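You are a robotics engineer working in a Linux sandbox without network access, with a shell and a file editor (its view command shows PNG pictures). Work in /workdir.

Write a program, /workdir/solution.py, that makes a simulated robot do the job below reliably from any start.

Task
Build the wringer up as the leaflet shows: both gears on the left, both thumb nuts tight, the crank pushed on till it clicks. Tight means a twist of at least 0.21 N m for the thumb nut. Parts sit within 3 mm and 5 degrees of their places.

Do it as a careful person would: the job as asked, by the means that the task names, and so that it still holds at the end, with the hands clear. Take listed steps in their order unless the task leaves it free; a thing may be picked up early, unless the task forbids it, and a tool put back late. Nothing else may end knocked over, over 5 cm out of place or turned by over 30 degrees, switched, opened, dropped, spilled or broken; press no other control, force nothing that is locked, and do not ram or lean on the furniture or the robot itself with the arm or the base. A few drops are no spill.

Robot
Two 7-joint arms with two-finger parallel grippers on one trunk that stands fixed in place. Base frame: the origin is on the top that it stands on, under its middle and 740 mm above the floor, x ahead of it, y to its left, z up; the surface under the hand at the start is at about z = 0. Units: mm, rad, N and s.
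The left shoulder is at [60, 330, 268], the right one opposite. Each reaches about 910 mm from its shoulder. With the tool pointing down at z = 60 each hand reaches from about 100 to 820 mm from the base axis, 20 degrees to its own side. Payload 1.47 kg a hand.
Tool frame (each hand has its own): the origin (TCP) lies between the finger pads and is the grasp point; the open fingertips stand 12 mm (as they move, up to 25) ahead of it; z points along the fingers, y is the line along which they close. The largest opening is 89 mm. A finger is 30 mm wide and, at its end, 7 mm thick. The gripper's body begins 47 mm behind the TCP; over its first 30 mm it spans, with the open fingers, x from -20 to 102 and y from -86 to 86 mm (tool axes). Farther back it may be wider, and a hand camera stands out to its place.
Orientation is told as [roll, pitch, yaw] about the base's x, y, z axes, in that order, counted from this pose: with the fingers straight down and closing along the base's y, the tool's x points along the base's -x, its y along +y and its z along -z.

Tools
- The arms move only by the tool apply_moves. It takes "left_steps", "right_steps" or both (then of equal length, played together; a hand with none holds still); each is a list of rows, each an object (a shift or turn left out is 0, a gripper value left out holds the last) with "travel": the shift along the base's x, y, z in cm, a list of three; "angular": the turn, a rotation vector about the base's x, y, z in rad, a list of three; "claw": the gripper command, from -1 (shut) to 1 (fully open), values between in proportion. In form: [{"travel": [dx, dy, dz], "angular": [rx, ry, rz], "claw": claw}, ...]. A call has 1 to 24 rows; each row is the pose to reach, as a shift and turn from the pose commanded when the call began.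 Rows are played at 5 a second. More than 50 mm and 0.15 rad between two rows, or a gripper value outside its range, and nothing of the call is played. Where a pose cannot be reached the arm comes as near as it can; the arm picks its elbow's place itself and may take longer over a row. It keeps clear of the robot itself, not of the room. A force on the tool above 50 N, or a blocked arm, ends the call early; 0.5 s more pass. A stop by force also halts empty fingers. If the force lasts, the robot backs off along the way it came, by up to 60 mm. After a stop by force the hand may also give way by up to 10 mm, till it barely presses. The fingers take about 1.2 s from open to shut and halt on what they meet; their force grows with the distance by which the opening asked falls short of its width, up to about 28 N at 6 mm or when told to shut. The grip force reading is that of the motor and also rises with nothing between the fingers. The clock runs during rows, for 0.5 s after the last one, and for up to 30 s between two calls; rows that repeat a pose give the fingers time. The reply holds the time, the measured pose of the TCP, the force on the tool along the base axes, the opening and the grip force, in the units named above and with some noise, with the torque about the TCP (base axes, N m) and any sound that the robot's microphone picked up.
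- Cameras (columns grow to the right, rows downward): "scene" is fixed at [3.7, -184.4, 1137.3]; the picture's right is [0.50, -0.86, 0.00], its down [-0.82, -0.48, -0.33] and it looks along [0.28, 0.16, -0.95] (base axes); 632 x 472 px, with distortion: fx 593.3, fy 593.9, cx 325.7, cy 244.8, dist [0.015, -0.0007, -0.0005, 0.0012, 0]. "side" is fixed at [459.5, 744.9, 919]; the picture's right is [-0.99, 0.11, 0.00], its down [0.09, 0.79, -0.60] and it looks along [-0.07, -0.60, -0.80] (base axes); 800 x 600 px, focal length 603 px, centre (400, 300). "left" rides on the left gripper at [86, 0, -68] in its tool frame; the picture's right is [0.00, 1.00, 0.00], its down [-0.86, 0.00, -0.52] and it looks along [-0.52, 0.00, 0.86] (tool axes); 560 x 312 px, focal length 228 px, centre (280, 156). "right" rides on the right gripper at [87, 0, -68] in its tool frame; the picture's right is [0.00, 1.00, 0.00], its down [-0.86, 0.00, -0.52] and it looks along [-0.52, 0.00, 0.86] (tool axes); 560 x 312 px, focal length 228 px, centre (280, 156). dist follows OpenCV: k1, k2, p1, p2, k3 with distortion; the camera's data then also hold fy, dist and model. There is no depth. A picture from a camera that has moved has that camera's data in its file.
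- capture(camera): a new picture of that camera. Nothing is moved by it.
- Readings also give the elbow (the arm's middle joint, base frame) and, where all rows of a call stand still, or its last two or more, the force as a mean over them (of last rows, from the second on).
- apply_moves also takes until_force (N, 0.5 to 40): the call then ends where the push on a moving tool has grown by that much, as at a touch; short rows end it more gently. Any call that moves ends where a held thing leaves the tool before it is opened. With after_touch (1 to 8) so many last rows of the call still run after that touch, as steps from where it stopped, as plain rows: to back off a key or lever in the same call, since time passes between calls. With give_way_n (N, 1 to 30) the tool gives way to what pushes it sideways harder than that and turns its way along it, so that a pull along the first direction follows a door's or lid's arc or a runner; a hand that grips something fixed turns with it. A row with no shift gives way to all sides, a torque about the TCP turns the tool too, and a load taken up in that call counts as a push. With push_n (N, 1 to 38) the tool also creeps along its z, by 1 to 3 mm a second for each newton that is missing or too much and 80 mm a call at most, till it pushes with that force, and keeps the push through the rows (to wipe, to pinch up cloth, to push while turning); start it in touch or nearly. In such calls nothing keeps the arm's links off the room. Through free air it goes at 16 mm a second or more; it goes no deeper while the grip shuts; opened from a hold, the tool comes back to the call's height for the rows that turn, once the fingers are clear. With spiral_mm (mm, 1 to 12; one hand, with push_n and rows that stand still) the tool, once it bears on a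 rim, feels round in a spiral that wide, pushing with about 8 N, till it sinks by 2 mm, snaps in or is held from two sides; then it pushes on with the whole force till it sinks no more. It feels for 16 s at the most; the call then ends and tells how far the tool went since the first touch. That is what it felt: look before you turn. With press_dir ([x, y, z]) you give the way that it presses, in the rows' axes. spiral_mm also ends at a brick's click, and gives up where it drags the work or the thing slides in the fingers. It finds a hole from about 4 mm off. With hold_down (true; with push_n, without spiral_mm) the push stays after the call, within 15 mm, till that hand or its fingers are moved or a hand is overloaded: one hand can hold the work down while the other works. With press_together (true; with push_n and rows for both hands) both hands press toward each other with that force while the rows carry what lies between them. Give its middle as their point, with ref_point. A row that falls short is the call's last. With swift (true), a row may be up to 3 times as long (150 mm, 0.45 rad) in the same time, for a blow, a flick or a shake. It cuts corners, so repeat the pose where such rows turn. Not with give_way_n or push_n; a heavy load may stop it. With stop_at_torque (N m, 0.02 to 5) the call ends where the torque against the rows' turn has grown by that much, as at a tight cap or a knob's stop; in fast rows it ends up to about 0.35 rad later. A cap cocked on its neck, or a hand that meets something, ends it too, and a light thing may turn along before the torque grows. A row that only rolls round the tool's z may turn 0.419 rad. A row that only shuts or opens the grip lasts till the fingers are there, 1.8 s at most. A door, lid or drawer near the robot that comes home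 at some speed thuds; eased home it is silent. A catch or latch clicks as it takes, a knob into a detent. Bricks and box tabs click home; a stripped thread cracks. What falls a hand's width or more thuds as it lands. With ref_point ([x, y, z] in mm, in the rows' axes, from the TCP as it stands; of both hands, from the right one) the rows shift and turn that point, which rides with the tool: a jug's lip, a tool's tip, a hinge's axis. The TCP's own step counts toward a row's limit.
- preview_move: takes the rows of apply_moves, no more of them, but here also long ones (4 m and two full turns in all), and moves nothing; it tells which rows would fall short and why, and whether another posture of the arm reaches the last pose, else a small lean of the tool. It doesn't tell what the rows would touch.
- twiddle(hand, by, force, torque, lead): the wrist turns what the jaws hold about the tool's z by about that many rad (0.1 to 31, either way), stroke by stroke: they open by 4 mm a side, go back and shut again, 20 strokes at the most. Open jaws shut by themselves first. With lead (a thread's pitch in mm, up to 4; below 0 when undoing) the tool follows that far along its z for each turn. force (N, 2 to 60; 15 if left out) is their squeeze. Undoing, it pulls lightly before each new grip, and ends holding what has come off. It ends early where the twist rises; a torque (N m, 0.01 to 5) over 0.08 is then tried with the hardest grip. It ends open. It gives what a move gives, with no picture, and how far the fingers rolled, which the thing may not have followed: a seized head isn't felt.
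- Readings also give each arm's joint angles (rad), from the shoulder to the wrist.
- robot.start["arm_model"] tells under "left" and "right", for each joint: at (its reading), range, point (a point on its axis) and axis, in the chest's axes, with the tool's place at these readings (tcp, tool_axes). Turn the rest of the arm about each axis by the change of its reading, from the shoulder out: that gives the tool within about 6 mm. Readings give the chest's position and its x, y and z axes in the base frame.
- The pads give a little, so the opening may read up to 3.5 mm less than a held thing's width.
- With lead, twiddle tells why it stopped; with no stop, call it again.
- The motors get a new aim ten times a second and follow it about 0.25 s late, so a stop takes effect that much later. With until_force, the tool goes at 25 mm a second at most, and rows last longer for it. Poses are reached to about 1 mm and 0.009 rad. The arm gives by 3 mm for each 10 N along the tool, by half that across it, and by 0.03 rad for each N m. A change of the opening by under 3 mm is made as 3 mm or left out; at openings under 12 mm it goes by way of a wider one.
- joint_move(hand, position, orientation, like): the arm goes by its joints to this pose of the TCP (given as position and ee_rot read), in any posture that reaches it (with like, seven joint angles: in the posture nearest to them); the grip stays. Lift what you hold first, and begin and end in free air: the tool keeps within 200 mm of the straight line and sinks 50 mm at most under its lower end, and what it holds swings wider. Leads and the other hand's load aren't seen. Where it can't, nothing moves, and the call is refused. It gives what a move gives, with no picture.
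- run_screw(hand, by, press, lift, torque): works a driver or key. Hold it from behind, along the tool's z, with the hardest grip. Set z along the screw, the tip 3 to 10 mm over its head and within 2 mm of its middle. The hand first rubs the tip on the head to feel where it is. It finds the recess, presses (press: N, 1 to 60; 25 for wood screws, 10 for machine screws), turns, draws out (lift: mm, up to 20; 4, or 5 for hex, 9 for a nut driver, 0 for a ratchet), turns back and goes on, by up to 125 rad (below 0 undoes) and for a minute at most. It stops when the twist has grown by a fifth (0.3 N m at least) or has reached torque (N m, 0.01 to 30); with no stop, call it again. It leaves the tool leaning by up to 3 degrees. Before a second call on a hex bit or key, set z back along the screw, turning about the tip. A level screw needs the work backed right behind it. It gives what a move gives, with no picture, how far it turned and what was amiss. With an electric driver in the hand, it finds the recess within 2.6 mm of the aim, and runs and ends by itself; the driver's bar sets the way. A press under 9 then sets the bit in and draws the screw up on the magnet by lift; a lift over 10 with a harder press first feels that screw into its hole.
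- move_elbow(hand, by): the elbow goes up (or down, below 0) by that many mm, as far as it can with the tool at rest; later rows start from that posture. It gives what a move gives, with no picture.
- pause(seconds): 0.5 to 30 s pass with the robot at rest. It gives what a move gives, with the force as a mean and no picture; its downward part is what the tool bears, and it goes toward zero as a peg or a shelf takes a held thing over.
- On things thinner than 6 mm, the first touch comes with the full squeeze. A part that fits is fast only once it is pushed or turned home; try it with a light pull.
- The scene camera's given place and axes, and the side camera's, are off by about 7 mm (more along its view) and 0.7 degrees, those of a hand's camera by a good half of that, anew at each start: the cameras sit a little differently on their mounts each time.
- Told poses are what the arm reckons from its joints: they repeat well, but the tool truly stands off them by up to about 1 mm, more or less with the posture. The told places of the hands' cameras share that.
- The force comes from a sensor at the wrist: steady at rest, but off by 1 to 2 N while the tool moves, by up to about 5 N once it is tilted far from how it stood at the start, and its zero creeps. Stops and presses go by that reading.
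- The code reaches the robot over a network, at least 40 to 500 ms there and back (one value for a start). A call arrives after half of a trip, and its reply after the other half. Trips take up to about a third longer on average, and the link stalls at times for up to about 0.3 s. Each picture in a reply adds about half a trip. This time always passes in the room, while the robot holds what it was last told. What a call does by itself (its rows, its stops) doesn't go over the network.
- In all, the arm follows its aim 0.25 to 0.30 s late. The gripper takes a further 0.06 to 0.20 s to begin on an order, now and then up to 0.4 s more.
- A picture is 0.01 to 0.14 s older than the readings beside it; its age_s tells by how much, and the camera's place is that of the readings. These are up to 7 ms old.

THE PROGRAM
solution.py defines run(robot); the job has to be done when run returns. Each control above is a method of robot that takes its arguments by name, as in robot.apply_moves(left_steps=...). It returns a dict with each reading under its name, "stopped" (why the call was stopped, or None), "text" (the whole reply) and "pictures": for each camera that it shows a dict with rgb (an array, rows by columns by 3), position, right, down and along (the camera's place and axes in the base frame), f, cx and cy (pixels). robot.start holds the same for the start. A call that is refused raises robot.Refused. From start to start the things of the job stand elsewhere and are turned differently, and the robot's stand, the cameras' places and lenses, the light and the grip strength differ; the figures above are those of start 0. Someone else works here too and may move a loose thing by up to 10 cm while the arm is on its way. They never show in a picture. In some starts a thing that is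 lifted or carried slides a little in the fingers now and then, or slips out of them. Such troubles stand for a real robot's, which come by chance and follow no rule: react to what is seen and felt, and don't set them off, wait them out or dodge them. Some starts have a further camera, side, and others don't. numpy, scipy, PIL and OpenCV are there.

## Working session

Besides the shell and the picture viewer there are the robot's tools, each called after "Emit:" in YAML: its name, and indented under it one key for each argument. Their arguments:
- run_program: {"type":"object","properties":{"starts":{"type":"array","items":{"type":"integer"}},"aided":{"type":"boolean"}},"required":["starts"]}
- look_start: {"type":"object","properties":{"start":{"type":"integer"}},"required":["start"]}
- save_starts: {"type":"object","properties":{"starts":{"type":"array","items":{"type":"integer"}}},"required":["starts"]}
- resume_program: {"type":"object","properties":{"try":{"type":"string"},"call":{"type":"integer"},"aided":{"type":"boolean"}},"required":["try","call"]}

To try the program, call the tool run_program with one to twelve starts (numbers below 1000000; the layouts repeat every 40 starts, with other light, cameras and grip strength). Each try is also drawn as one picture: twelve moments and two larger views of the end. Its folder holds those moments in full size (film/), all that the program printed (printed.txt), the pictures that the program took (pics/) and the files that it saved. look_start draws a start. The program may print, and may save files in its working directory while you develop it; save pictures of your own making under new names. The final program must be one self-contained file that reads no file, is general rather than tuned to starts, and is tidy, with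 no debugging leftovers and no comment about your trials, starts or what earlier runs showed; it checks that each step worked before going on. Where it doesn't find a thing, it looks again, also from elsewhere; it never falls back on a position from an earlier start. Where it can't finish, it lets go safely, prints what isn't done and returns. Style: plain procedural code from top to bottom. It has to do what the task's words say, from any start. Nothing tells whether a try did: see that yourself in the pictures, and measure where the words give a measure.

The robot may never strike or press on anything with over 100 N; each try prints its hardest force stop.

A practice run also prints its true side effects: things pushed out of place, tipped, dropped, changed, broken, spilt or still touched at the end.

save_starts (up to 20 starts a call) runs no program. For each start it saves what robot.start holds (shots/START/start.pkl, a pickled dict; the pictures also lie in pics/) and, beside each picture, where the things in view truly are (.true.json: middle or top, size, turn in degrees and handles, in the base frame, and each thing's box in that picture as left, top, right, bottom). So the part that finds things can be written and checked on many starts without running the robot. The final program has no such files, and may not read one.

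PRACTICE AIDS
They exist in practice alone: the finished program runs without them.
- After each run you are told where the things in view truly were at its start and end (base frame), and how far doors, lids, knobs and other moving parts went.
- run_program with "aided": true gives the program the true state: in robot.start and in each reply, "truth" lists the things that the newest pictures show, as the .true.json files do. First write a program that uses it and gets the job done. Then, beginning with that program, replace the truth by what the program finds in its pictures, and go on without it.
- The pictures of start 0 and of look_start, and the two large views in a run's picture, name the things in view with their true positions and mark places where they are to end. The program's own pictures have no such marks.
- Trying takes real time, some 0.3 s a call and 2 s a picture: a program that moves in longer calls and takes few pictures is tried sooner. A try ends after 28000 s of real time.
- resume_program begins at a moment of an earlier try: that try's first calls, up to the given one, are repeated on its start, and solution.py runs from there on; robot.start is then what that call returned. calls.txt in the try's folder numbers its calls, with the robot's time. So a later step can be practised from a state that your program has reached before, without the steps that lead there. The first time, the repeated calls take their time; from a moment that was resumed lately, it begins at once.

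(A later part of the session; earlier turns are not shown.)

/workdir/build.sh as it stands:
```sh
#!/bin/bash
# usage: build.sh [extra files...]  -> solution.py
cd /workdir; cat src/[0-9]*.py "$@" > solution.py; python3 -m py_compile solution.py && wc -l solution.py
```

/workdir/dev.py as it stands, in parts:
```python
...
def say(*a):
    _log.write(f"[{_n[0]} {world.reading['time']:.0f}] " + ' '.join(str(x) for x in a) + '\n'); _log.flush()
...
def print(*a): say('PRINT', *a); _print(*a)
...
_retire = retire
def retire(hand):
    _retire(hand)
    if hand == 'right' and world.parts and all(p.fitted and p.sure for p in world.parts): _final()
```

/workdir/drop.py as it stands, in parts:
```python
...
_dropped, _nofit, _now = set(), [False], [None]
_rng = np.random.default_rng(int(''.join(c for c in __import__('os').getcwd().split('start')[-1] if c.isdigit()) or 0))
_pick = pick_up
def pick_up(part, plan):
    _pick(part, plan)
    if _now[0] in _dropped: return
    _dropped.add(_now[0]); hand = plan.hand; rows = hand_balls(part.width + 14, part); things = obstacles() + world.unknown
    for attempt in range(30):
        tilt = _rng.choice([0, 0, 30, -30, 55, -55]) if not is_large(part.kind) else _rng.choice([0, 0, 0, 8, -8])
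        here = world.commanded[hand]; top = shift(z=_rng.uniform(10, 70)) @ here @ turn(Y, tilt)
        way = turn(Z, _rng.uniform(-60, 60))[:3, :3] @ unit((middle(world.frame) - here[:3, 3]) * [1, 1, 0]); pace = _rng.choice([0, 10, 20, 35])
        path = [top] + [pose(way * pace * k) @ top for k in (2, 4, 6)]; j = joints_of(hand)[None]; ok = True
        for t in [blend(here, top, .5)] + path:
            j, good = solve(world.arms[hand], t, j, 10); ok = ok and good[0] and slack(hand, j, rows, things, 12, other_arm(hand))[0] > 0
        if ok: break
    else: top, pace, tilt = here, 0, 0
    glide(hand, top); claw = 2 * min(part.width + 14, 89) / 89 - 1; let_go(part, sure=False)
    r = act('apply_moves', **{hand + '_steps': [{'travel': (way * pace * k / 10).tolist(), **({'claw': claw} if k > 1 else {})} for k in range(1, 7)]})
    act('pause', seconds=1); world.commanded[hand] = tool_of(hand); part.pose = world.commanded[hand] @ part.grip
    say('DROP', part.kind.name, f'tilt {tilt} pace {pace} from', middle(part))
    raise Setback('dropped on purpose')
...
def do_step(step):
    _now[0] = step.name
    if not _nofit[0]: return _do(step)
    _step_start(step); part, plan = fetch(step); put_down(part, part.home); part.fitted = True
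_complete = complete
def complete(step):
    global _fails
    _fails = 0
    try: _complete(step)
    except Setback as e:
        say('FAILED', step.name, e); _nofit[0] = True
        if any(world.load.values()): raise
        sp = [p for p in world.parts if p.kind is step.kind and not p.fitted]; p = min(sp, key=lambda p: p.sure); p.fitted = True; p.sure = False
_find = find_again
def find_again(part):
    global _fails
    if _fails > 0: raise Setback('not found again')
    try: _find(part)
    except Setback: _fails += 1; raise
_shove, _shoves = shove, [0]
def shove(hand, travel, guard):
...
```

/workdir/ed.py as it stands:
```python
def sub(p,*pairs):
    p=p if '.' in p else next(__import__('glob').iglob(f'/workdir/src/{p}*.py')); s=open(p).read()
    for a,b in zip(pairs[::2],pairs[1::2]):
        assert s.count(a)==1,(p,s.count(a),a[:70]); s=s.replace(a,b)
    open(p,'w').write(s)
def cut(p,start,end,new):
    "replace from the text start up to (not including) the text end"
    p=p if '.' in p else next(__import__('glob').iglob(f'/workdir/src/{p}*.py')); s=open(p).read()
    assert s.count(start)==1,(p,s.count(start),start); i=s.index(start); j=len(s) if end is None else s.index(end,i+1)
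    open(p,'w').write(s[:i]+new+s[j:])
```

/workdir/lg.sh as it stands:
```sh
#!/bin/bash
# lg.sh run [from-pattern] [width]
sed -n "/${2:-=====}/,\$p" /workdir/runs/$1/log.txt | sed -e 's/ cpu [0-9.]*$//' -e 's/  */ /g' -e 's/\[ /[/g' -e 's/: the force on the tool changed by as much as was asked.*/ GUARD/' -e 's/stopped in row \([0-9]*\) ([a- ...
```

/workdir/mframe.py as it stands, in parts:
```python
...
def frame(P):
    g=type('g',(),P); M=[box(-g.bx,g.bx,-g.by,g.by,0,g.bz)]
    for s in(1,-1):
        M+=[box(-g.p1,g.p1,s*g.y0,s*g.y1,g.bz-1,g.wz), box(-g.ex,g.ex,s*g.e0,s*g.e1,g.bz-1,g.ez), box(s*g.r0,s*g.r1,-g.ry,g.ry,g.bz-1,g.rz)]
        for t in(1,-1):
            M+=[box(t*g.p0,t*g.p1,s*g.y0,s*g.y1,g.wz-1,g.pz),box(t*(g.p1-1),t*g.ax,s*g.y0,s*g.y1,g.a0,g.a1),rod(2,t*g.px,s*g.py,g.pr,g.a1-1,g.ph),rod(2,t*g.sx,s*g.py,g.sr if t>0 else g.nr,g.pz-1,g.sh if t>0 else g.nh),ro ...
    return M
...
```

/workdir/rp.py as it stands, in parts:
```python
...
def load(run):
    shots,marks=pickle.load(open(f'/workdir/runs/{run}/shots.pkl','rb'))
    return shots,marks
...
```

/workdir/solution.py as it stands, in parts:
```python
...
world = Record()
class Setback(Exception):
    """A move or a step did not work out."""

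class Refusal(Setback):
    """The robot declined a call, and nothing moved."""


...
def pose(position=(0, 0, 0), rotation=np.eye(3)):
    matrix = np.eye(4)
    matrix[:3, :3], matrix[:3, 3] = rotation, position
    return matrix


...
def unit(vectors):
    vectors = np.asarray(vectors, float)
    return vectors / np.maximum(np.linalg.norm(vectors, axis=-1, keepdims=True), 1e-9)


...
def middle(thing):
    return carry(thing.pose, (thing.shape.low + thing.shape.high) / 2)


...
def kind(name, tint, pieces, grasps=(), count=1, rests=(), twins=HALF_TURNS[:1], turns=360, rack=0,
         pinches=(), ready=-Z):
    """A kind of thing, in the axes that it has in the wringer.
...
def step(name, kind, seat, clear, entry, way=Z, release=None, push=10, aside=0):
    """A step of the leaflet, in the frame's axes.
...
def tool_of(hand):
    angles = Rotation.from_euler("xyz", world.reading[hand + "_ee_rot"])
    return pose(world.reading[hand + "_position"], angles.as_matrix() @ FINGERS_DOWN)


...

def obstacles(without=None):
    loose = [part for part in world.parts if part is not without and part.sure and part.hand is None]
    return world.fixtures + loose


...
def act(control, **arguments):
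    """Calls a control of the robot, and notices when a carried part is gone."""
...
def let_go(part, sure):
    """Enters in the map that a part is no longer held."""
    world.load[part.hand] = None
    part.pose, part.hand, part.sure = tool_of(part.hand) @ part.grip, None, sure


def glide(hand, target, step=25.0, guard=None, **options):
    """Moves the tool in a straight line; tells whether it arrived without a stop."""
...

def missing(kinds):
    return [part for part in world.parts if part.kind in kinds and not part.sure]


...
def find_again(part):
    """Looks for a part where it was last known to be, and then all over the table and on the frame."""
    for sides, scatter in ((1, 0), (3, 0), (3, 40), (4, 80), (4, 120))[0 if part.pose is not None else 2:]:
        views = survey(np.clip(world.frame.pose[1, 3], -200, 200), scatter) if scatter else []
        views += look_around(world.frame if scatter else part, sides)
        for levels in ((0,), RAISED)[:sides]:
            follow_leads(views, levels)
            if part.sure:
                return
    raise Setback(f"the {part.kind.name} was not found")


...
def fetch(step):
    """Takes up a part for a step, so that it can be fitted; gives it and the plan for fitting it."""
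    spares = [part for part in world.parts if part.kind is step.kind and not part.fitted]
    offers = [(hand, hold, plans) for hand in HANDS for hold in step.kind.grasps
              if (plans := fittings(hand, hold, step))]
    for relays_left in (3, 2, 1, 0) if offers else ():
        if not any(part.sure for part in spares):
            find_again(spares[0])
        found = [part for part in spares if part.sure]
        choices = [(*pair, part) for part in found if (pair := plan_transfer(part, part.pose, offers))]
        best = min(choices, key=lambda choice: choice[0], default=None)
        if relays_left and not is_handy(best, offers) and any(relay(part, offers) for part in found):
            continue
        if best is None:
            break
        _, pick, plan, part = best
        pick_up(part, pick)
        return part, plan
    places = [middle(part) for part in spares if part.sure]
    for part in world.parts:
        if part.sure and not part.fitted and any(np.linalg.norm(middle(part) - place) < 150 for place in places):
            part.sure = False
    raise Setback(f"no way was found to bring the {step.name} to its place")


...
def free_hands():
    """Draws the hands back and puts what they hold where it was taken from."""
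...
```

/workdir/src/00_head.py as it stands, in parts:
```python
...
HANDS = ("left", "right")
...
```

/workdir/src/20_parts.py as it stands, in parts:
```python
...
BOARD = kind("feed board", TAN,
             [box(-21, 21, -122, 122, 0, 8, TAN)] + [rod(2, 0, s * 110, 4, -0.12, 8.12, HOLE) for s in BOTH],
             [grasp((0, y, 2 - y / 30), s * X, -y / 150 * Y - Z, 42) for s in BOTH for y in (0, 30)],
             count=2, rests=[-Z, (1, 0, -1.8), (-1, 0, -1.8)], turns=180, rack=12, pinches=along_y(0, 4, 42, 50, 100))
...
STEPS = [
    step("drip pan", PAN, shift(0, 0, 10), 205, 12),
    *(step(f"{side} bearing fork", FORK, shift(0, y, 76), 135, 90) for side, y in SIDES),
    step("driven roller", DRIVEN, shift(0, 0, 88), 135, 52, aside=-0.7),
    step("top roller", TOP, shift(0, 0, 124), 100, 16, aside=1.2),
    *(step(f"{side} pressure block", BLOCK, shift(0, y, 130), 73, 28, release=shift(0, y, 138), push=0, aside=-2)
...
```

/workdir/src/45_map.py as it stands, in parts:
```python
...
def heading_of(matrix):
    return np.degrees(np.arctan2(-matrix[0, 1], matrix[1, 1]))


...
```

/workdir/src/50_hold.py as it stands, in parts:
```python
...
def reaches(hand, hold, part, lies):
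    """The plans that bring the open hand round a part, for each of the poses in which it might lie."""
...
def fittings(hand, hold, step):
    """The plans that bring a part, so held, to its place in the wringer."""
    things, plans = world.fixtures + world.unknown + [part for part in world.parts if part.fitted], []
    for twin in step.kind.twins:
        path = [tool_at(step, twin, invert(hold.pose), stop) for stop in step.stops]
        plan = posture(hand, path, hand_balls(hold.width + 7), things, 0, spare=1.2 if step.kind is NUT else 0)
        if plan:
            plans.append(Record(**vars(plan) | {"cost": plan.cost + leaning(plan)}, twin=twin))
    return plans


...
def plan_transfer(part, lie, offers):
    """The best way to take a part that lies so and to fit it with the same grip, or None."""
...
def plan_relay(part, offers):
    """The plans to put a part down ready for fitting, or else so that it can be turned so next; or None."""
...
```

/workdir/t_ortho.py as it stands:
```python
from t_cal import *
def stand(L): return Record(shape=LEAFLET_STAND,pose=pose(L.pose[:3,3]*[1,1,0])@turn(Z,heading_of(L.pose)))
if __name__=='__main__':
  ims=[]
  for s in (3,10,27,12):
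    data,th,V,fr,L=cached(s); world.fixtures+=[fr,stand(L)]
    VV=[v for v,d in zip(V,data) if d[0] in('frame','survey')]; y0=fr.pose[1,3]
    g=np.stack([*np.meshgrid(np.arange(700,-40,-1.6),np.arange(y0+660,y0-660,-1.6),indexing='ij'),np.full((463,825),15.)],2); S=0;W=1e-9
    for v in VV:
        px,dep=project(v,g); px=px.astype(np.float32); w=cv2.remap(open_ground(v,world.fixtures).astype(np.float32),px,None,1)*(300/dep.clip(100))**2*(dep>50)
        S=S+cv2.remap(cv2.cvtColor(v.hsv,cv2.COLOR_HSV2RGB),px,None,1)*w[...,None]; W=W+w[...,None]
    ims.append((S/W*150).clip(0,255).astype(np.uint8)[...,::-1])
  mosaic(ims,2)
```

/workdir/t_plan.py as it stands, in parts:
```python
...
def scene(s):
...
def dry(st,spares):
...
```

```bash
cd /workdir; cat > e.py <<'EOF'
from ed import *
sub('30','''def obstacles(without=None):
    loose = [part for part in world.parts if part is not without and part.sure and part.hand is None]
    return world.fixtures + loose''','''def obstacles(*without):
    lying = [part for part in world.parts if part.sure and part.hand is None]
    return world.fixtures + [part for part in lying if all(part is not other for other in without)]''')
sub('50','''    things, plans = world.fixtures + world.unknown + [part for part in world.parts if part.fitted], []
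''','''    things, plans = obstacles(*unfitted(step.kind)) + world.unknown, []
''')
sub('45','''def missing(kinds):''','''def unfitted(kind):
    return [part for part in world.parts if part.kind is kind and not part.fitted]


def missing(kinds):''','''    raise Setback(f"the {part.kind.name} was not found")''','''    raise Loss(f"the {part.kind.name} was not found")''')
sub('60','spares = [part for part in world.parts if part.kind is step.kind and not part.fitted]','spares = unfitted(step.kind)')
sub('00','''class Refusal(Setback):''','''class Loss(Setback):
    """A part is nowhere to be seen."""


class Refusal(Setback):''')
cut('70','def complete(','def retire(','''def complete(step):
    patience = 16
    while patience > 0:
        try:
            return do_step(step)
        except Setback as trouble:
            print(f"{step.name}: {trouble}")
            patience -= 8 if isinstance(trouble, Loss) else 1
            free_hands()
            if any(world.load.values()):
                break
    raise Setback(f"the {step.name} could not be fitted")


''')
sub('drop.py','''    if _now[0] in _dropped: return
''','''    if _now[0] in _dropped or _LATE: return
''','''_pick = pick_up''','''_LATE = int(''.join(c for c in __import__('os').getcwd().split('start')[-1] if c.isdigit()) or 0) % 2 == 0
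_post = post_watcher
def post_watcher(part, plan):
    if not _LATE or _now[0] in _dropped or _rng.random() > 0.55: return _post(part, plan)
    _dropped.add(_now[0]); hand = plan.hand; back = unit((part.home.path[-1][:3, 3] - tool_of(hand)[:3, 3]) * [1, 1, 0])
    top = pose(back * _rng.uniform(0, 90) + Z * _rng.uniform(5, 30)) @ world.commanded[hand]; glide(hand, top); pace = _rng.choice([0, 3, 8])
    claw = 2 * min(part.width + 14, 89) / 89 - 1; let_go(part, sure=False)
    act('apply_moves', **{hand + '_steps': [{'travel': (-back * pace * k / 10).tolist(), **({'claw': claw} if k > 1 else {})} for k in range(1, 7)]})
    act('pause', seconds=1); world.commanded[hand] = tool_of(hand); part.pose = world.commanded[hand] @ part.grip
    say('DROP', part.kind.name, f'late pace {pace} from', middle(part) - world.frame.pose[:3, 3])
    raise Setback('dropped on purpose')
_pick = pick_up''','''        if any(world.load.values()): raise
''','''        if any(world.load.values()) or _LATE: raise
''')
EOF
python3 e.py; ./build.sh dev.py drop.py; python3 -m pyflakes solution.py 2>/dev/null | head; (python3 t_plan.py 0 3 9 10 12 13 > o1.txt 2>&1 &  python3 t_plan.py 16 20 21 27 30 33 > o2.txt 2>&1; wait); cat o1.txt o2.txt
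```

```text
2152 solution.py
0 [340.  50.] l0.6 l0.4 r0.4 r2.7(g11) l1.0 r0.6 r1.8 l0.4 l0.5 r0.6 l0.5(g15) Rl[0.8 g23]20/20>l0.4:9s l2.5 l1.7 Rl[0.7 g99]20/20>Rl[3.7 g99]20/70>r6.2 27
3 [ 290. -100.] r0.7 l0.8 r4.8 r0.6 r0.6 l0.8 r4.8 l0.5 l1.1(g13) r0.6 r4.5 Rr[0.8 g85]35/35>l1.3 l1.9 r1.6 Rl[0.8 g99]20/20>Rl[1.7 g99]20/70>r6.3 26
9 [290. 100.] l0.7 r0.6 r0.5 l4.3 l1.1 l2.0 Rr[3.0 g25]65/65>l0.5:9s r0.5 r0.4 r0.6 l0.4 l0.6 l4.6 l2.2 Rl[0.7 g99]20/20>Rl[0.7 g99]20/70>r5.9 26
10 [340. -50.] r0.6 r0.7 l0.8 r0.5 r0.6 l0.8 l2.1 r1.9 Rr[3.8 g13]65/65>l0.5 r0.6 l0.5 r0.4 l1.9 l1.7 Rl[0.1 g99]0/0>Rl[2.2 g99]42/48>r4.8 20
12 [340.  50.] r0.7 l0.5 r0.8 r2.7(g10) l1.0 l0.5 l0.9 r0.5 r0.4 r0.6 l0.5 Rl[1.8 g15]52/52>l0.4:10s l2.5 l1.7 Rl[0.1 g99]0/0>Rr[0.8 g99]20/70>r8.0 26
13 [290. 100.] r0.5 r2.1 l0.8 l4.3 l1.1 l1.7 l2.1 r0.7 l0.5 r0.6 Rl[1.4 g17]35/35>l0.4:18s Rr[2.7 g18]50/50>l0.4 l4.6 l2.2 Rl[0.8 g99]20/20>Rl[0.5 g99]20/70>r5.9 44
16 [340.  50.] r0.5 l0.6 l2.2 r2.7(g11) l1.0 l0.8 Rr[2.7 g15]50/50>l0.6 l0.5 l0.5 r0.6 l0.6 Rl[0.7 g19]20/20>l0.4 l2.4 l1.6 Rl[0.1 g99]0/0>Rl[0.6 g99]20/70>r5.6 27
20 [290. 100.] r0.5 l1.7 l0.7 l4.3 l1.1 r0.7 Rl[1.5 g21]27/27>l0.5 r1.0(g14) Rl[4.6 g9]62/62>r0.5:9s r0.6 l0.4 l0.5 l4.6 l3.2 Rl[0.6 g99]20/20>Rl[0.7 g99]20/70>r5.9 30
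21 [340. -50.] r0.7 l0.7 r1.7 r0.5 r0.6 l0.7 Rr[2.6 g17]50/50>l0.6 l0.5 r1.7 r0.6 l0.5 r2.7 l2.0 l1.7 Rl[0.8 g99]20/20>Rl[2.2 g99]42/48>r4.8 21
27 [290. 100.] l0.8 r0.8 l0.7 l4.3 l1.1 l2.2 Rl[0.9 g16]20/20>l0.6 r0.8 Rr[11.9 g0]62/62>l0.5:10s r0.6 l0.5 l0.4 l4.6 Rl[0.2 g99]0/0>Rl[0.7 g99]20/20>Rr[0.6 g99]20/20>FAIL(far feed board) Rl[0.7 g99]20/20>Rl[3.5 g99]20/70>r5.1 53
30 [290. 100.] l0.6 Rr[1.1 g14]35/35>r0.7 Rr[9.7 g4]20/20>l0.6:9s l4.3 l1.1 r3.4 Rl[4.6 g9]62/62>l0.9 l1.6 r1.7 r0.6 l0.5 Rl[0.9 g22]20/20>l0.4:11s l4.6 l2.2 Rl[0.2 g99]0/0>Rl[0.6 g99]20/70>r5.9 44
```

```bash
cd /workdir; cat > t_x.py <<'EOF'
from t_plan import *
scene(27)
for st in STEPS[:13]:
    p=[p for p in unfitted(st.kind) if p.sure][0]
    if st.kind is BOARD:
        print([(middle(q),q.pose[2,:3]) for q in unfitted(BOARD)]); p,o=dry(st,unfitted(BOARD)); print(o,middle(p))
    p.fitted=True; p.pose=world.frame.pose@st.seat
st=STEPS[13]; p=unfitted(BOARD)[0]; print(middle(p),p.pose[2,:3],[r.pose[:3,3] for r in world.racks],world.leaflet.pose[:3,3])
offers=[(h,hold,pl) for h in HANDS for hold in st.kind.grasps if (pl:=fittings(h,hold,st))]
for h,hold,pl in offers: print(h,hold.pose[:3,3],hold.pose[:3,1],[round(q.cost,1) for q in pl],[round(q.cost,1) for q in reaches(h,hold,p,[p.pose])])
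for i in range(3):
    pr=plan_relay(p,offers); p.pose=pr[1].lie; print(middle(p),heading_of(p.pose),p.pose[2,:3],plan_transfer(p,p.pose,offers) and 1)
EOF
python3 t_x.py
```

```text
[(array([330., 422.,  14.]), array([0.5 , 0.  , 0.87])), (array([442., 432.,  16.]), array([0., 0., 1.]))]
l4.6 [442. 432.  16.]
[330. 422.  14.] [0.5  0.   0.87] [array([199. , 415.5,  30. ]), array([273., 415.,  30.]), array([ 480., -235.,   12.]), array([442., 432.,  12.])] [505.51 158.68   0.  ]
left [ 0.    0.   25.67] [1. 0. 0.] [np.float64(1.3)] []
left [ 0.   34.64 24.22] [1. 0. 0.] [np.float64(1.4)] []
left [ 0.    0.   25.67] [-1. -0. -0.] [np.float64(1.3)] []
left [ 0.   34.64 24.22] [-1. -0. -0.] [np.float64(1.4)] []
right [ 0.    0.   25.67] [1. 0. 0.] [np.float64(1.3)] []
right [ 0.   34.64 24.22] [1. 0. 0.] [np.float64(1.3)] []
right [ 0.    0.   25.67] [-1. -0. -0.] [np.float64(1.4)] []
right [ 0.   34.64 24.22] [-1. -0. -0.] [np.float64(1.5)] []
[350.   440.    13.96] 180.0 [0.5  0.   0.87] None
[350.   405.    13.96] 180.0 [0.5  0.   0.87] None
[350.   300.    13.96] 89.99999999999999 [0.5  0.   0.87] None
```

Emit:
run_program:
  starts: [102,104,106,108,101,103]
  aided: true

```text
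start 102: the program ran to its end; ended at 1238 s after 537 calls; force stops 0; side effects: none; picture: runs/020_start102/film.png
truly, at the start (base frame, mm): drip pan middle [384.0, -268.0, 10.0], turned 83.0 degrees; bearing fork middle [292.0, -145.0, 25.0], turned 76.0 degrees; bearing fork middle [229.0, -171.0, 25.0], turned -120.0 degrees; driven roller middle [199.0, 361.0, 30.0], turned -180.0 degrees; top roller middle [273.0, 369.0, 30.0], turned -180.0 degrees; pressure block middle [145.0, -246.0, 11.0], turned -67.0 degrees; pressure block middle [152.0, -53.0, 11.0], turned 104.0 degrees; pressure spring middle [150.0, 156.0, 9.0], turned -160.0 degrees; pressure spring middle [200.0, -266.0, 9.0], turned 46.0 degrees; top bar middle [480.0, -285.0, 17.0], turned -90.0 degrees; feed board middle [346.0, 370.0, 16.0], turned -96.0 degrees; feed board middle [432.0, 375.0, 16.0], turned -90.0 degrees; thumb nut middle [256.0, -313.0, 7.0], turned 62.0 degrees; thumb nut middle [187.0, -362.0, 7.0], turned -152.0 degrees; crank handle middle [572.0, 369.0, 12.0], turned 15.0 degrees; leaflet middle [571.0, 89.0, 133.0], turned -91.0 degrees
truly, at the end (base frame, mm): drip pan middle [454.0, -19.0, 10.0], turned -180.0 degrees; bearing fork middle [292.0, -145.0, 25.0], turned 76.0 degrees; bearing fork middle [229.0, -171.0, 25.0], turned -120.0 degrees; driven roller middle [199.0, 361.0, 30.0], turned -180.0 degrees; top roller middle [273.0, 369.0, 30.0], turned -180.0 degrees; pressure block middle [145.0, -246.0, 11.0], turned -67.0 degrees; pressure block middle [152.0, -53.0, 11.0], turned 104.0 degrees; pressure spring middle [150.0, 156.0, 9.0], turned -160.0 degrees; pressure spring middle [200.0, -266.0, 9.0], turned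 46.0 degrees; top bar middle [480.0, -285.0, 17.0], turned -90.0 degrees; feed board middle [346.0, 370.0, 16.0], turned -96.0 degrees; feed board middle [432.0, 375.0, 16.0], turned -90.0 degrees; thumb nut middle [256.0, -313.0, 7.0], turned 62.0 degrees; thumb nut middle [187.0, -362.0, 7.0], turned -152.0 degrees; crank handle middle [572.0, 369.0, 12.0], turned 15.0 degrees; milk hopper middle [395.0, 745.0, 34.0], turned -90.0 degrees
drip pan: dropped on purpose
drip pan: the drip pan does not lie as it was seen
drip pan: the drip pan does not lie as it was seen
drip pan: the drip pan does not lie as it was seen
drip pan: the drip pan does not lie as it was seen
drip pan: the drip pan does not lie as it was seen
drip pan: the drip pan does not lie as it was seen
drip pan: the drip pan does not lie as it was seen
drip pan: the drip pan does not lie as it was seen
drip pan: the drip pan does not lie as it was seen
drip pan: the drip pan does not lie as it was seen
drip pan: the drip pan does not lie as it was seen
drip pan: the drip pan does not lie as it was seen
drip pan: the drip pan does not lie as it was seen
drip pan: the drip pan does not lie as it was seen
drip pan: the drip pan does not lie as it was seen
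Giving up: the drip pan could not be fitted. Not done: drip pan, left bearing fork, right bearing fork, driven roller, top roller, left pressure block, right pressure block, left spring, right spring, top bar, left thumb nut, right thumb nut, near feed board, far feed board, crank.

start 104: the program ran to its end; ended at 1856 s after 760 calls; force stops 0; side effects: none; picture: runs/020_start104/film.png
truly, at the start (base frame, mm): drip pan middle [346.0, -226.0, 10.0], turned -87.0 degrees; bearing fork middle [137.0, 6.0, 25.0], turned -11.0 degrees; bearing fork middle [458.0, -53.0, 25.0], turned 71.0 degrees; driven roller middle [249.0, 361.0, 30.0], turned -180.0 degrees; top roller middle [323.0, 369.0, 30.0], turned -180.0 degrees; pressure block middle [203.0, 103.0, 11.0], turned -113.0 degrees; pressure block middle [163.0, -144.0, 11.0], turned -81.0 degrees; pressure spring middle [239.0, -192.0, 9.0], turned 161.0 degrees; pressure spring middle [408.0, -417.0, 9.0], turned -40.0 degrees; top bar middle [530.0, -285.0, 17.0], turned -90.0 degrees; feed board middle [390.0, 401.0, 16.0], turned -92.0 degrees; feed board middle [484.0, 374.0, 16.0], turned -93.0 degrees; thumb nut middle [348.0, -383.0, 7.0], turned 179.0 degrees; thumb nut middle [197.0, -378.0, 7.0], turned -35.0 degrees; crank handle middle [636.0, 377.0, 12.0], turned 13.0 degrees; leaflet middle [635.0, 86.0, 133.0], turned -93.0 degrees
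truly, at the end (base frame, mm): drip pan middle [341.0, 50.0, 20.0], turned -90.0 degrees; bearing fork middle [340.0, -60.0, 101.0], turned -90.0 degrees; bearing fork middle [340.0, 160.0, 101.0], turned 90.0 degrees; driven roller middle [339.0, 45.0, 88.0], turned 180.0 degrees; top roller middle [379.0, 94.0, 96.0], turned -93.0 degrees; pressure block middle [203.0, 103.0, 11.0], turned -113.0 degrees; pressure block middle [163.0, -144.0, 11.0], turned -81.0 degrees; pressure spring middle [239.0, -192.0, 9.0], turned 161.0 degrees; pressure spring middle [408.0, -417.0, 9.0], turned -40.0 degrees; top bar middle [530.0, -285.0, 17.0], turned -90.0 degrees; feed board middle [390.0, 401.0, 16.0], turned -92.0 degrees; feed board middle [484.0, 374.0, 16.0], turned -93.0 degrees; thumb nut middle [348.0, -383.0, 7.0], turned 179.0 degrees; thumb nut middle [197.0, -378.0, 7.0], turned -35.0 degrees; crank handle middle [636.0, 377.0, 12.0], turned 13.0 degrees; milk hopper middle [445.0, 745.0, 34.0], turned -90.0 degrees
right bearing fork: dropped on purpose
top roller: dropped on purpose
top roller: the top roller was not found
top roller: not found again
top roller: not found again
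top roller: not found again
top roller: not found again
top roller: not found again
top roller: not found again
top roller: not found again
Giving up: the top roller could not be fitted. Not done: top roller, left pressure block, right pressure block, left spring, right spring, top bar, left thumb nut, right thumb nut, near feed board, far feed board, crank.

start 106: the program ran to its end; ended at 2196 s after 1107 calls; force stops 0; side effects: wr spring1 on the floor; wr low was dropped, not set down; wr fork0 was dropped, not set down; picture: runs/020_start106/film.png
truly, at the start (base frame, mm): drip pan middle [200.0, -300.0, 10.0], turned 87.0 degrees; bearing fork middle [494.0, -26.0, 25.0], turned 85.0 degrees; bearing fork middle [193.0, -26.0, 25.0], turned 5.0 degrees; driven roller middle [249.0, 361.0, 30.0], turned -180.0 degrees; top roller middle [323.0, 369.0, 30.0], turned -180.0 degrees; pressure block middle [121.0, -153.0, 11.0], turned 119.0 degrees; pressure block middle [83.0, -81.0, 11.0], turned -57.0 degrees; pressure spring middle [288.0, -95.0, 9.0], turned -167.0 degrees; pressure spring middle [349.0, -176.0, 9.0], turned 4.0 degrees; top bar middle [527.0, -294.0, 17.0], turned -90.0 degrees; feed board middle [394.0, 368.0, 16.0], turned -83.0 degrees; feed board middle [489.0, 417.0, 16.0], turned -85.0 degrees; thumb nut middle [430.0, -179.0, 7.0], turned -91.0 degrees; thumb nut middle [401.0, -399.0, 7.0], turned 91.0 degrees; crank handle middle [606.0, 373.0, 12.0], turned -36.0 degrees; leaflet middle [644.0, 69.0, 133.0], turned -91.0 degrees
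truly, at the end (base frame, mm): drip pan middle [340.0, 51.0, 20.0], turned 90.0 degrees; bearing fork middle [340.0, -60.0, 101.0], turned 90.0 degrees; bearing fork middle [340.0, 160.0, 101.0], turned 90.0 degrees; driven roller middle [339.0, 45.0, 88.0], turned 180.0 degrees; top roller middle [340.0, 54.0, 124.0], turned 0.0 degrees; pressure block middle [339.0, 160.0, 141.0], turned -90.0 degrees; pressure block middle [340.0, -60.0, 141.0], turned -90.0 degrees; pressure spring middle [338.0, 160.0, 150.0], turned -75.0 degrees; pressure spring middle [-165.0, -423.0, -731.0], turned 104.0 degrees; top bar middle [527.0, -294.0, 17.0], turned -90.0 degrees; feed board middle [394.0, 368.0, 16.0], turned -83.0 degrees; feed board middle [489.0, 417.0, 16.0], turned -85.0 degrees; thumb nut middle [430.0, -179.0, 7.0], turned -91.0 degrees; thumb nut middle [401.0, -399.0, 7.0], turned 91.0 degrees; crank handle middle [606.0, 373.0, 12.0], turned -36.0 degrees; milk hopper middle [445.0, 745.0, 34.0], turned -90.0 degrees
left bearing fork: dropped on purpose
right bearing fork: no clear way for the right arm
right bearing fork: dropped on purpose
right bearing fork: the bearing fork does not lie as it was seen
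driven roller: dropped on purpose
left pressure block: dropped on purpose
left spring: dropped on purpose
right spring: the pressure spring does not lie as it was seen
right spring: the pressure spring was not found
right spring: not found again
right spring: not found again
right spring: not found again
right spring: not found again
right spring: not found again
right spring: not found again
right spring: not found again
Giving up: the right spring could not be fitted. Not done: right spring, top bar, left thumb nut, right thumb nut, near feed board, far feed board, crank.

start 108: the program ran to its end; ended at 4059 s after 1648 calls; force stops 0; side effects: none; picture: runs/020_start108/film.png
truly, at the start (base frame, mm): drip pan middle [423.0, -563.0, 10.0], turned -81.0 degrees; bearing fork middle [281.0, -672.0, 25.0], turned 81.0 degrees; bearing fork middle [137.0, -607.0, 25.0], turned 29.0 degrees; driven roller middle [249.0, 61.0, 30.0], turned -180.0 degrees; top roller middle [323.0, 69.0, 30.0], turned -180.0 degrees; pressure block middle [499.0, -293.0, 11.0], turned 92.0 degrees; pressure block middle [441.0, -707.0, 11.0], turned 67.0 degrees; pressure spring middle [211.0, -467.0, 9.0], turned 86.0 degrees; pressure spring middle [256.0, -438.0, 9.0], turned -165.0 degrees; top bar middle [530.0, -585.0, 17.0], turned -90.0 degrees; feed board middle [396.0, 108.0, 16.0], turned -91.0 degrees; feed board middle [482.0, 75.0, 16.0], turned -90.0 degrees; thumb nut middle [230.0, -579.0, 7.0], turned -178.0 degrees; thumb nut middle [168.0, -713.0, 7.0], turned 76.0 degrees; crank handle middle [587.0, 119.0, 12.0], turned -26.0 degrees; leaflet middle [648.0, -222.0, 133.0], turned -91.0 degrees
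truly, at the end (base frame, mm): drip pan middle [340.0, -251.0, 20.0], turned -90.0 degrees; bearing fork middle [340.0, -140.0, 101.0], turned 90.0 degrees; bearing fork middle [340.0, -360.0, 101.0], turned -90.0 degrees; driven roller middle [340.0, -255.0, 88.0], turned 0.0 degrees; top roller middle [340.0, -246.0, 124.0], turned 180.0 degrees; pressure block middle [340.0, -140.0, 141.0], turned 90.0 degrees; pressure block middle [340.0, -360.0, 141.0], turned -90.0 degrees; pressure spring middle [339.0, -140.0, 151.0], turned 113.0 degrees; pressure spring middle [339.0, -361.0, 151.0], turned 100.0 degrees; top bar middle [341.0, -249.0, 166.0], turned -90.0 degrees; feed board middle [398.0, -250.0, 92.0], turned -90.0 degrees; feed board middle [282.0, -251.0, 92.0], turned -90.0 degrees; thumb nut middle [360.0, -140.0, 177.0], turned 113.0 degrees; thumb nut middle [360.0, -360.0, 178.0], turned -49.0 degrees; crank handle middle [340.0, -411.0, 54.0], turned 1.0 degrees; cream spout middle [448.0, 622.0, 24.0], turned -20.0 degrees
right bearing fork: dropped on purpose
right bearing fork: no clear way for the right arm
driven roller: dropped on purpose
driven roller: the driven roller has slid too far in the fingers
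left pressure block: dropped on purpose
left spring: dropped on purpose
left thumb nut: dropped on purpose
right thumb nut: dropped on purpose
far feed board: dropped on purpose
crank: dropped on purpose

start 101: the program ran to its end; ended at 2559 s after 1358 calls; force stops 0; side effects: wr fork0 was dropped, not set down; wr pan was dropped, not set down; wr board1 was dropped, not set down; wr board0 was dropped, not set down; wr bar was dropped, not set down; wr crank was dropped, not set down; picture: runs/020_start101/film.png
truly, at the start (base frame, mm): drip pan middle [419.0, -415.0, 10.0], turned -79.0 degrees; bearing fork middle [214.0, -83.0, 25.0], turned 107.0 degrees; bearing fork middle [259.0, -464.0, 25.0], turned 59.0 degrees; driven roller middle [249.0, 261.0, 30.0], turned -180.0 degrees; top roller middle [323.0, 269.0, 30.0], turned -180.0 degrees; pressure block middle [105.0, -433.0, 11.0], turned -93.0 degrees; pressure block middle [276.0, -281.0, 11.0], turned 92.0 degrees; pressure spring middle [323.0, -503.0, 9.0], turned -88.0 degrees; pressure spring middle [105.0, -171.0, 9.0], turned -128.0 degrees; top bar middle [530.0, -385.0, 17.0], turned -90.0 degrees; feed board middle [396.0, 281.0, 16.0], turned -95.0 degrees; feed board middle [482.0, 275.0, 16.0], turned -90.0 degrees; thumb nut middle [323.0, -382.0, 7.0], turned -100.0 degrees; thumb nut middle [241.0, -335.0, 7.0], turned 134.0 degrees; crank handle middle [604.0, 274.0, 12.0], turned 4.0 degrees; leaflet middle [631.0, -17.0, 133.0], turned -94.0 degrees
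truly, at the end (base frame, mm): drip pan middle [340.0, -50.0, 20.0], turned -90.0 degrees; bearing fork middle [340.0, -160.0, 101.0], turned 90.0 degrees; bearing fork middle [340.0, 60.0, 101.0], turned 90.0 degrees; driven roller middle [340.0, -55.0, 88.0], turned -180.0 degrees; top roller middle [341.0, -46.0, 124.0], turned -180.0 degrees; pressure block middle [115.0, -398.0, 11.0], turned 20.0 degrees; pressure block middle [340.0, 60.0, 141.0], turned 89.0 degrees; pressure spring middle [323.0, -504.0, 9.0], turned -90.0 degrees; pressure spring middle [316.0, 152.0, 9.0], turned -62.0 degrees; top bar middle [532.0, -379.0, 17.0], turned -87.0 degrees; feed board middle [424.0, 267.0, 16.0], turned -92.0 degrees; feed board middle [456.0, -25.0, 4.0], turned 89.0 degrees; thumb nut middle [347.0, -305.0, 7.0], turned 69.0 degrees; thumb nut middle [255.0, -351.0, 7.0], turned -62.0 degrees; crank handle middle [596.0, 291.0, 34.0], turned 46.0 degrees; milk hopper middle [445.0, 645.0, 34.0], turned -90.0 degrees
drip pan: dropped on purpose
left bearing fork: dropped on purpose
right bearing fork: dropped on purpose
driven roller: dropped on purpose
top roller: dropped on purpose
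left pressure block: dropped on purpose
right pressure block: dropped on purpose
right pressure block: the right hand does not reach the pressure block
right pressure block: the right hand does not reach the pressure block
right pressure block: the right hand does not reach the pressure block
right pressure block: the right hand does not reach the pressure block
right pressure block: the right hand does not reach the pressure block
right pressure block: the right hand does not reach the pressure block
right pressure block: the right hand does not reach the pressure block
right pressure block: the right hand does not reach the pressure block
right pressure block: the right hand does not reach the pressure block
right pressure block: the right hand does not reach the pressure block
right pressure block: the right hand does not reach the pressure block
right pressure block: the right hand does not reach the pressure block
right pressure block: the right hand does not reach the pressure block
right pressure block: the right hand does not reach the pressure block
right pressure block: the right hand does not reach the pressure block
left spring: dropped on purpose
right spring: dropped on purpose
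top bar: dropped on purpose
left thumb nut: dropped on purpose
right thumb nut: dropped on purpose
near feed board: dropped on purpose
near feed board: the feed board does not lie as it was seen
far feed board: dropped on purpose
crank: dropped on purpose
solution.py:2049: RuntimeWarning: invalid value encountered in arccos
  _wrap('pick_up', lambda r, m, p, plan: f'{p.kind.name} {plan.hand} sup {p.support:.2f} moved {(p.pose - m)[:3, 3]} width {p.width} cost {plan.cost:.1f} lean {np.degrees(np.arccos(-plan.path[0][2, 2])):.0f}', lambda p, plan: p.pose)

start 103: the program ran to its end; ended at 3979 s after 2040 calls; force stops 0; side effects: wr spring1 on the floor; wr crank on the floor; wr fork1 was dropped, not set down; wr bar was dropped, not set down; wr board1 was dropped, not set down; wr high was dropped, not set down; picture: runs/020_start103/film.png
truly, at the start (base frame, mm): drip pan middle [423.0, -555.0, 10.0], turned -102.0 degrees; bearing fork middle [370.0, -693.0, 25.0], turned -156.0 degrees; bearing fork middle [461.0, -307.0, 25.0], turned -99.0 degrees; driven roller middle [249.0, 61.0, 30.0], turned -180.0 degrees; top roller middle [323.0, 69.0, 30.0], turned -180.0 degrees; pressure block middle [195.0, -406.0, 11.0], turned -72.0 degrees; pressure block middle [327.0, -471.0, 11.0], turned -94.0 degrees; pressure spring middle [258.0, -545.0, 9.0], turned 175.0 degrees; pressure spring middle [479.0, -692.0, 9.0], turned -85.0 degrees; top bar middle [536.0, -595.0, 17.0], turned -89.0 degrees; feed board middle [398.0, 45.0, 16.0], turned -89.0 degrees; feed board middle [480.0, 72.0, 16.0], turned -86.0 degrees; thumb nut middle [127.0, -621.0, 7.0], turned 91.0 degrees; thumb nut middle [301.0, -666.0, 7.0], turned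 -160.0 degrees; crank handle middle [669.0, 55.0, 12.0], turned 1.0 degrees
truly, at the end (base frame, mm): drip pan middle [339.0, -251.0, 20.0], turned 90.0 degrees; bearing fork middle [341.0, -140.0, 101.0], turned -90.0 degrees; bearing fork middle [340.0, -360.0, 101.0], turned 90.0 degrees; driven roller middle [341.0, -255.0, 88.0], turned 180.0 degrees; top roller middle [341.0, -245.0, 124.0], turned 0.0 degrees; pressure block middle [340.0, -140.0, 141.0], turned -90.0 degrees; pressure block middle [340.0, -360.0, 141.0], turned 90.0 degrees; pressure spring middle [210.0, -575.0, 9.0], turned 23.0 degrees; pressure spring middle [560.0, -712.0, -732.0], turned -65.0 degrees; top bar middle [541.0, -596.0, 17.0], turned -88.0 degrees; feed board middle [211.0, -152.0, 4.0], turned -90.0 degrees; feed board middle [467.0, 4.0, 16.0], turned -78.0 degrees; thumb nut middle [129.0, -620.0, 7.0], turned 90.0 degrees; thumb nut middle [241.0, -424.0, 7.0], turned 110.0 degrees; crank handle middle [656.0, 21.0, -728.0], turned 70.0 degrees; cream spout middle [448.0, 622.0, 24.0], turned -20.0 degrees
drip pan: dropped on purpose
left bearing fork: dropped on purpose
right bearing fork: dropped on purpose
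right bearing fork: the bearing fork does not lie as it was seen
driven roller: dropped on purpose
top roller: dropped on purpose
left pressure block: dropped on purpose
right pressure block: dropped on purpose
left spring: dropped on purpose
left spring: the pressure spring was not found
left spring: not found again
left spring: not found again
left spring: not found again
left spring: not found again
left spring: not found again
left spring: not found again
left spring: not found again
right spring: dropped on purpose
top bar: dropped on purpose
left thumb nut: dropped on purpose
right thumb nut: dropped on purpose
right thumb nut: the left hand does not reach the thumb nut
right thumb nut: the thumb nut does not lie as it was seen
near feed board: dropped on purpose
far feed board: dropped on purpose
far feed board: no way was found to bring the far feed board to its place
far feed board: no way was found to bring the far feed board to its place
far feed board: no way was found to bring the far feed board to its place
far feed board: no way was found to bring the far feed board to its place
far feed board: no way was found to bring the far feed board to its place
far feed board: no way was found to bring the far feed board to its place
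far feed board: no way was found to bring the far feed board to its place
crank: dropped on purpose
crank: the crank was not found
crank: not found again
crank: not found again
crank: not found again
crank: not found again
crank: not found again
crank: not found again
crank: not found again
```

```bash
cd /workdir; ./lg.sh 020_start102 "===== drip" 190 | head -40; echo ....; ./lg.sh 020_start104 "DROP top" 170 | head -60
```

```text
[151 326] ===== drip pan
[159 341] examine 0.93 [0.3 -0.3 -0.1]
[164 349] pick_up drip pan right sup 0.93 moved [1.6 -0. 0. ] width 2.9 cost 0.2 lean 0
[169 360] DROP drip pan late pace 0 from [14.1 -50.2 250.1]
[169 360] PRINT drip pan: dropped on purpose
[169 360] ===== drip pan
[176 375] identify 1 views at [447.5 -22.4 0. ]: drip pan 0.92 [448. -24.4 9.9] up [-0. -0. 1.]
[181 388] identify 2 views at [447.5 -22.4 0. ]: drip pan 0.75 [448.7 -24. 9.8] up [0. -0. 1.]
[181 388] claim TRUTH [([447.0, -25.0, 10.0], 180.0, 180)]
[181 388] find_again drip pan
[181 388] plan_relay True
[188 409] examine 0.90 [-0.1 -0.1 -0.4]
[189 409] am right [393.8, 17.5, 46.0] [-0.1, 0.5, 0.5] 18.7 | row 3 GUARD
[189 411] PRINT drip pan: the drip pan does not lie as it was seen
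[191 414] ===== drip pan
[198 430] identify 1 views at [447.5 -24.9 0. ]: drip pan 0.89 [450.5 -23.3 9.6] up [0. -0. 1.]
[203 442] identify 2 views at [447.5 -24.9 0. ]: drip pan 0.88 [449.2 -23.2 9.4] up [-0. -0. 1.]
[203 442] claim TRUTH [([448.0, -24.0, 10.0], 180.0, 180)]
[203 442] find_again drip pan
[203 442] plan_relay True
[213 469] examine 0.91 [-0.2 0.2 -0.3]
[214 469] am right [394.5, 16.9, 46.0] [-0.1, 1.0, 0.9] 18.7 | row 3 GUARD
[214 471] PRINT drip pan: the drip pan does not lie as it was seen
[216 475] ===== drip pan
[223 489] identify 1 views at [447.5 -24.9 0. ]: drip pan 0.88 [450.6 -23.2 9.7] up [0. -0. 1.]
[228 501] identify 2 views at [447.5 -24.9 0. ]: drip pan 0.86 [449.2 -23.2 9.4] up [-0. -0. 1.]
[228 501] claim TRUTH [([448.0, -23.0, 10.0], 180.0, 180)]
[228 501] find_again drip pan
[228 501] plan_relay True
[237 526] examine 0.89 [-0.1 0. -0.3]
[238 526] am right [394.5, 18.1, 46.0] [-0.1, 0.7, 0.2] 18.7 | row 3 GUARD
[238 529] PRINT drip pan: the drip pan does not lie as it was seen
[240 532] ===== drip pan
[247 546] identify 1 views at [447.5 -24.9 0. ]: drip pan 0.88 [450.7 -23.1 9.7] up [0. -0. 1.]
[252 558] identify 2 views at [447.5 -24.9 0. ]: drip pan 0.86 [449.5 -23. 9.4] up [-0. -0. 1.]
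[252 558] claim TRUTH [([448.0, -23.0, 10.0], 180.0, 180)]
[252 558] find_again drip pan
[252 558] plan_relay True
[262 585] examine 0.87 [0.1 -0.1 -0.4]
[263 585] am right [395.0, 17.9, 46.1] [-0.2, 0.3, 0.6] 18.5 | row 3 GUARD
....
[474 1074] DROP top roller late pace 8 from [-0.6 14. 249.8]
[474 1074] PRINT top roller: dropped on purpose
[474 1074] ===== top roller
[475 1074] joint_move right [401.6, 124.6, 275.4] [0.7, 0.7, 0.4] 50.0 | head pan, tilt: [0.077, 1.045]
[476 1078] am right [401.5, 124.3, 275.7] [0.7, 0.8, 0.5] 88.9 | head pan, tilt: [0.077, 1.045]
[477 1080] pause right [401.5, 124.3, 275.7] [0.9, 1.0, 0.5] 88.9 | head pan, tilt: [0.077, 1.045]
[479 1081] joint_move right [254.7, 28.8, 192.2] [0.6, 1.0, 0.5] 88.9 | head pan, tilt: [0.077, 1.045]
[480 1088] pause right [255.1, 29.0, 192.3] [1.0, 0.9, 0.6] 88.9 | head pan, tilt: [0.077, 1.045]
[481 1089] identify 1 views at [260. 35.4 0. ]: top roller 0.01 [254.4 52.4 30.5] up [-0. 0. 1.]
[482 1089] joint_move right [260.6, -11.8, 192.2] [0.9, 0.6, 0.3] 88.9 | head pan, tilt: [0.077, 1.045]
[483 1094] pause right [260.7, -10.9, 192.4] [0.7, 0.9, 0.4] 88.9 | head pan, tilt: [0.077, 1.045]
[484 1095] identify 1 views at [265. -4.6 0. ]: top roller 0.01 [251.1 31.1 18.5] up [0. -0. 1.]
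[485 1095] joint_move right [219.7, 48.8, 191.5] [0.7, 0.9, 0.2] 88.9 | head pan, tilt: [0.077, 1.045]
[486 1098] pause right [220.0, 48.5, 191.7] [1.0, 0.9, 0.5] 88.9 | head pan, tilt: [0.077, 1.045]
[487 1099] identify 1 views at [225. 55.4 0. ]: top roller 0.01 [251.5 52.2 18.5] up [0. 0. 1.]
[488 1099] joint_move right [400.9, 124.6, 276.5] [0.9, 0.9, 0.7] 88.9 | head pan, tilt: [0.077, 1.045]
[489 1103] pause right [401.0, 124.3, 276.2] [0.6, 0.9, 0.3] 88.9 | head pan, tilt: [0.077, 1.045]
[491 1104] joint_move right [279.7, 126.1, 275.9] [0.9, 0.7, 0.6] 88.9 | head pan, tilt: [0.077, 1.045]
[492 1108] pause right [280.1, 126.2, 275.9] [0.7, 0.4, 0.4] 88.9 | head pan, tilt: [0.077, 1.045]
[494 1109] joint_move right [442.6, 20.8, 387.1] [0.7, 0.8, 0.5] 88.9 | head pan, tilt: [0.077, 1.045]
[495 1114] joint_move right [384.1, -573.9, 383.8] [0.6, 0.4, 0.4] 88.9 | head pan, tilt: [0.077, 1.045]
[496 1117] joint_move left [404.5, 0.6, 280.6] [0.2, -0.2, -1.1] 88.9 | head pan, tilt: [0.077, 1.045]
[497 1121] pause right [384.4, -573.9, 383.9] [0.6, 0.9, 0.1] 88.9 | head pan, tilt: [0.077, 1.045]
[499 1122] joint_move left [406.5, 100.4, 273.4] [-0.1, 0.2, -0.8] 88.9 | head pan, tilt: [0.077, 1.045]
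[500 1126] joint_move left [215.7, 386.1, 184.4] [0.3, -0.4, -1.0] 88.9 | head pan, tilt: [0.077, 1.045]
[501 1128] pause right [384.4, -573.9, 383.9] [1.2, 0.8, 0.1] 88.9 | head pan, tilt: [0.077, 1.045]
[502 1130] identify 1 views at [167.5 435.4 0. ]: top roller 0.01 [200.1 418. 30.5] up [0. -0. 1.]
[503 1130] joint_move left [244.4, 172.0, 197.0] [0.2, -0.1, -0.7] 88.9 | head pan, tilt: [0.077, 1.045]
[504 1133] pause right [384.3, -574.0, 383.9] [0.6, 0.5, 0.2] 88.9 | head pan, tilt: [0.077, 1.045]
[505 1134] identify 1 views at [245. 177.9 0. ]: top roller 0.03 [241.8 126. 30.5] up [0. -0. 1.]
[506 1134] joint_move left [259.5, 112.1, 197.5] [-0.2, 0.0, -1.3] 88.9 | head pan, tilt: [0.077, 1.045]
[507 1139] pause right [384.6, -573.5, 383.9] [0.6, 0.8, 0.5] 88.9 | head pan, tilt: [0.077, 1.045]
[508 1140] identify 1 views at [260. 117.9 0. ]: top roller 0.02 [246.5 62.6 30.5] up [0. -0. 1.]
[509 1140] joint_move left [384.1, 574.3, 384.5] [0.3, -0.1, -0.9] 88.9 | head pan, tilt: [0.077, 1.045]
[510 1156] joint_move right [314.7, 76.8, 308.2] [1.0, 0.5, 0.5] 88.9 | head pan, tilt: [0.077, 1.045]
[511 1159] pause right [315.0, 76.1, 308.4] [0.8, 0.6, 0.6] 88.9 | head pan, tilt: [0.077, 1.045]
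[512 1161] identify 1 views at [320. 82.9 116. ]: top roller 0.05 [277.2 49.6 134.5] up [-0. -0. 1.]
[513 1161] joint_move right [345.4, 103.8, 359.8] [0.8, 0.7, 0.5] 88.9 | head pan, tilt: [0.077, 1.045]
[514 1163] pause right [344.9, 103.7, 359.8] [0.7, 0.7, 0.7] 88.9 | head pan, tilt: [0.077, 1.045]
[515 1165] identify 1 views at [350. 110.4 168. ]: top roller 0.19 [378. 107.6 186.5] up [0. -0. 1.]
[516 1165] joint_move right [472.4, 293.6, 242.3] [0.9, 0.5, 0.9] 88.9 | head pan, tilt: [0.077, 1.045]
[517 1168] pause right [472.3, 293.6, 242.7] [0.7, 0.6, 0.5] 88.9 | head pan, tilt: [0.077, 1.045]
[518 1169] identify 1 views at [477.5 300.4 51. ]: top roller 0.65 [489.4 360.4 69.4] up [-0. 0. 1.]
[519 1169] joint_move right [520.1, -19.2, 471.3] [0.4, 0.7, 0.3] 88.9 | head pan, tilt: [0.077, 1.045]
[520 1172] joint_move right [385.4, -572.9, 383.9] [0.7, 0.8, 0.4] 88.9 | head pan, tilt: [0.077, 1.045]
[521 1175] joint_move left [478.7, 247.7, 241.1] [0.0, 0.1, -0.8] 88.9 | head pan, tilt: [0.077, 1.045]
[522 1179] pause right [385.3, -573.0, 383.9] [0.7, 0.6, 0.5] 88.9 | head pan, tilt: [0.077, 1.045]
[523 1180] identify 2 views at [477.5 300.4 51. ]: top roller 0.49 [486.6 360.4 69.4] up [0. 0. 1.]
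[524 1180] joint_move left [425.4, 298.8, 241.0] [-0.1, -0.3, -1.2] 88.9 | head pan, tilt: [0.077, 1.045]
[525 1188] pause right [385.3, -573.0, 383.9] [0.7, 0.6, 0.6] 88.9 | head pan, tilt: [0.077, 1.045]
[526 1189] identify 3 views at [477.5 300.4 51. ]: top roller 0.34 [485.9 346.6 69.4] up [-0. -0. 1.]
[527 1189] joint_move left [253.7, 726.5, 411.3] [0.3, -0.3, -1.0] 88.9 | head pan, tilt: [0.077, 1.045]
[528 1199] pause right [385.3, -573.0, 383.9] [1.0, 0.9, 0.6] 88.9 | head pan, tilt: [0.077, 1.045]
[530 1201] joint_move left [555.1, 656.9, 411.9] [0.1, -0.2, -1.1] 88.9 | head pan, tilt: [0.077, 1.045]
[531 1204] pause right [385.7, -572.6, 383.9] [0.8, 0.7, 0.6] 88.9 | head pan, tilt: [0.077, 1.045]
[533 1206] joint_move left [601.9, 189.4, 411.4] [-0.3, -0.3, -1.0] 88.9 | head pan, tilt: [0.077, 1.045]
[534 1209] pause right [385.8, -572.4, 383.9] [1.0, 0.6, 0.4] 88.9 | head pan, tilt: [0.077, 1.045]
[536 1210] joint_move left [291.2, 124.4, 411.3] [-0.1, -0.2, -1.2] 88.9 | head pan, tilt: [0.077, 1.045]
[537 1214] pause right [385.7, -572.6, 383.9] [0.9, 0.6, 0.6] 88.9 | head pan, tilt: [0.077, 1.045]
[539 1215] joint_move left [384.5, 573.4, 384.6] [0.1, 0.1, -1.0] 88.9 | head pan, tilt: [0.077, 1.045]
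```

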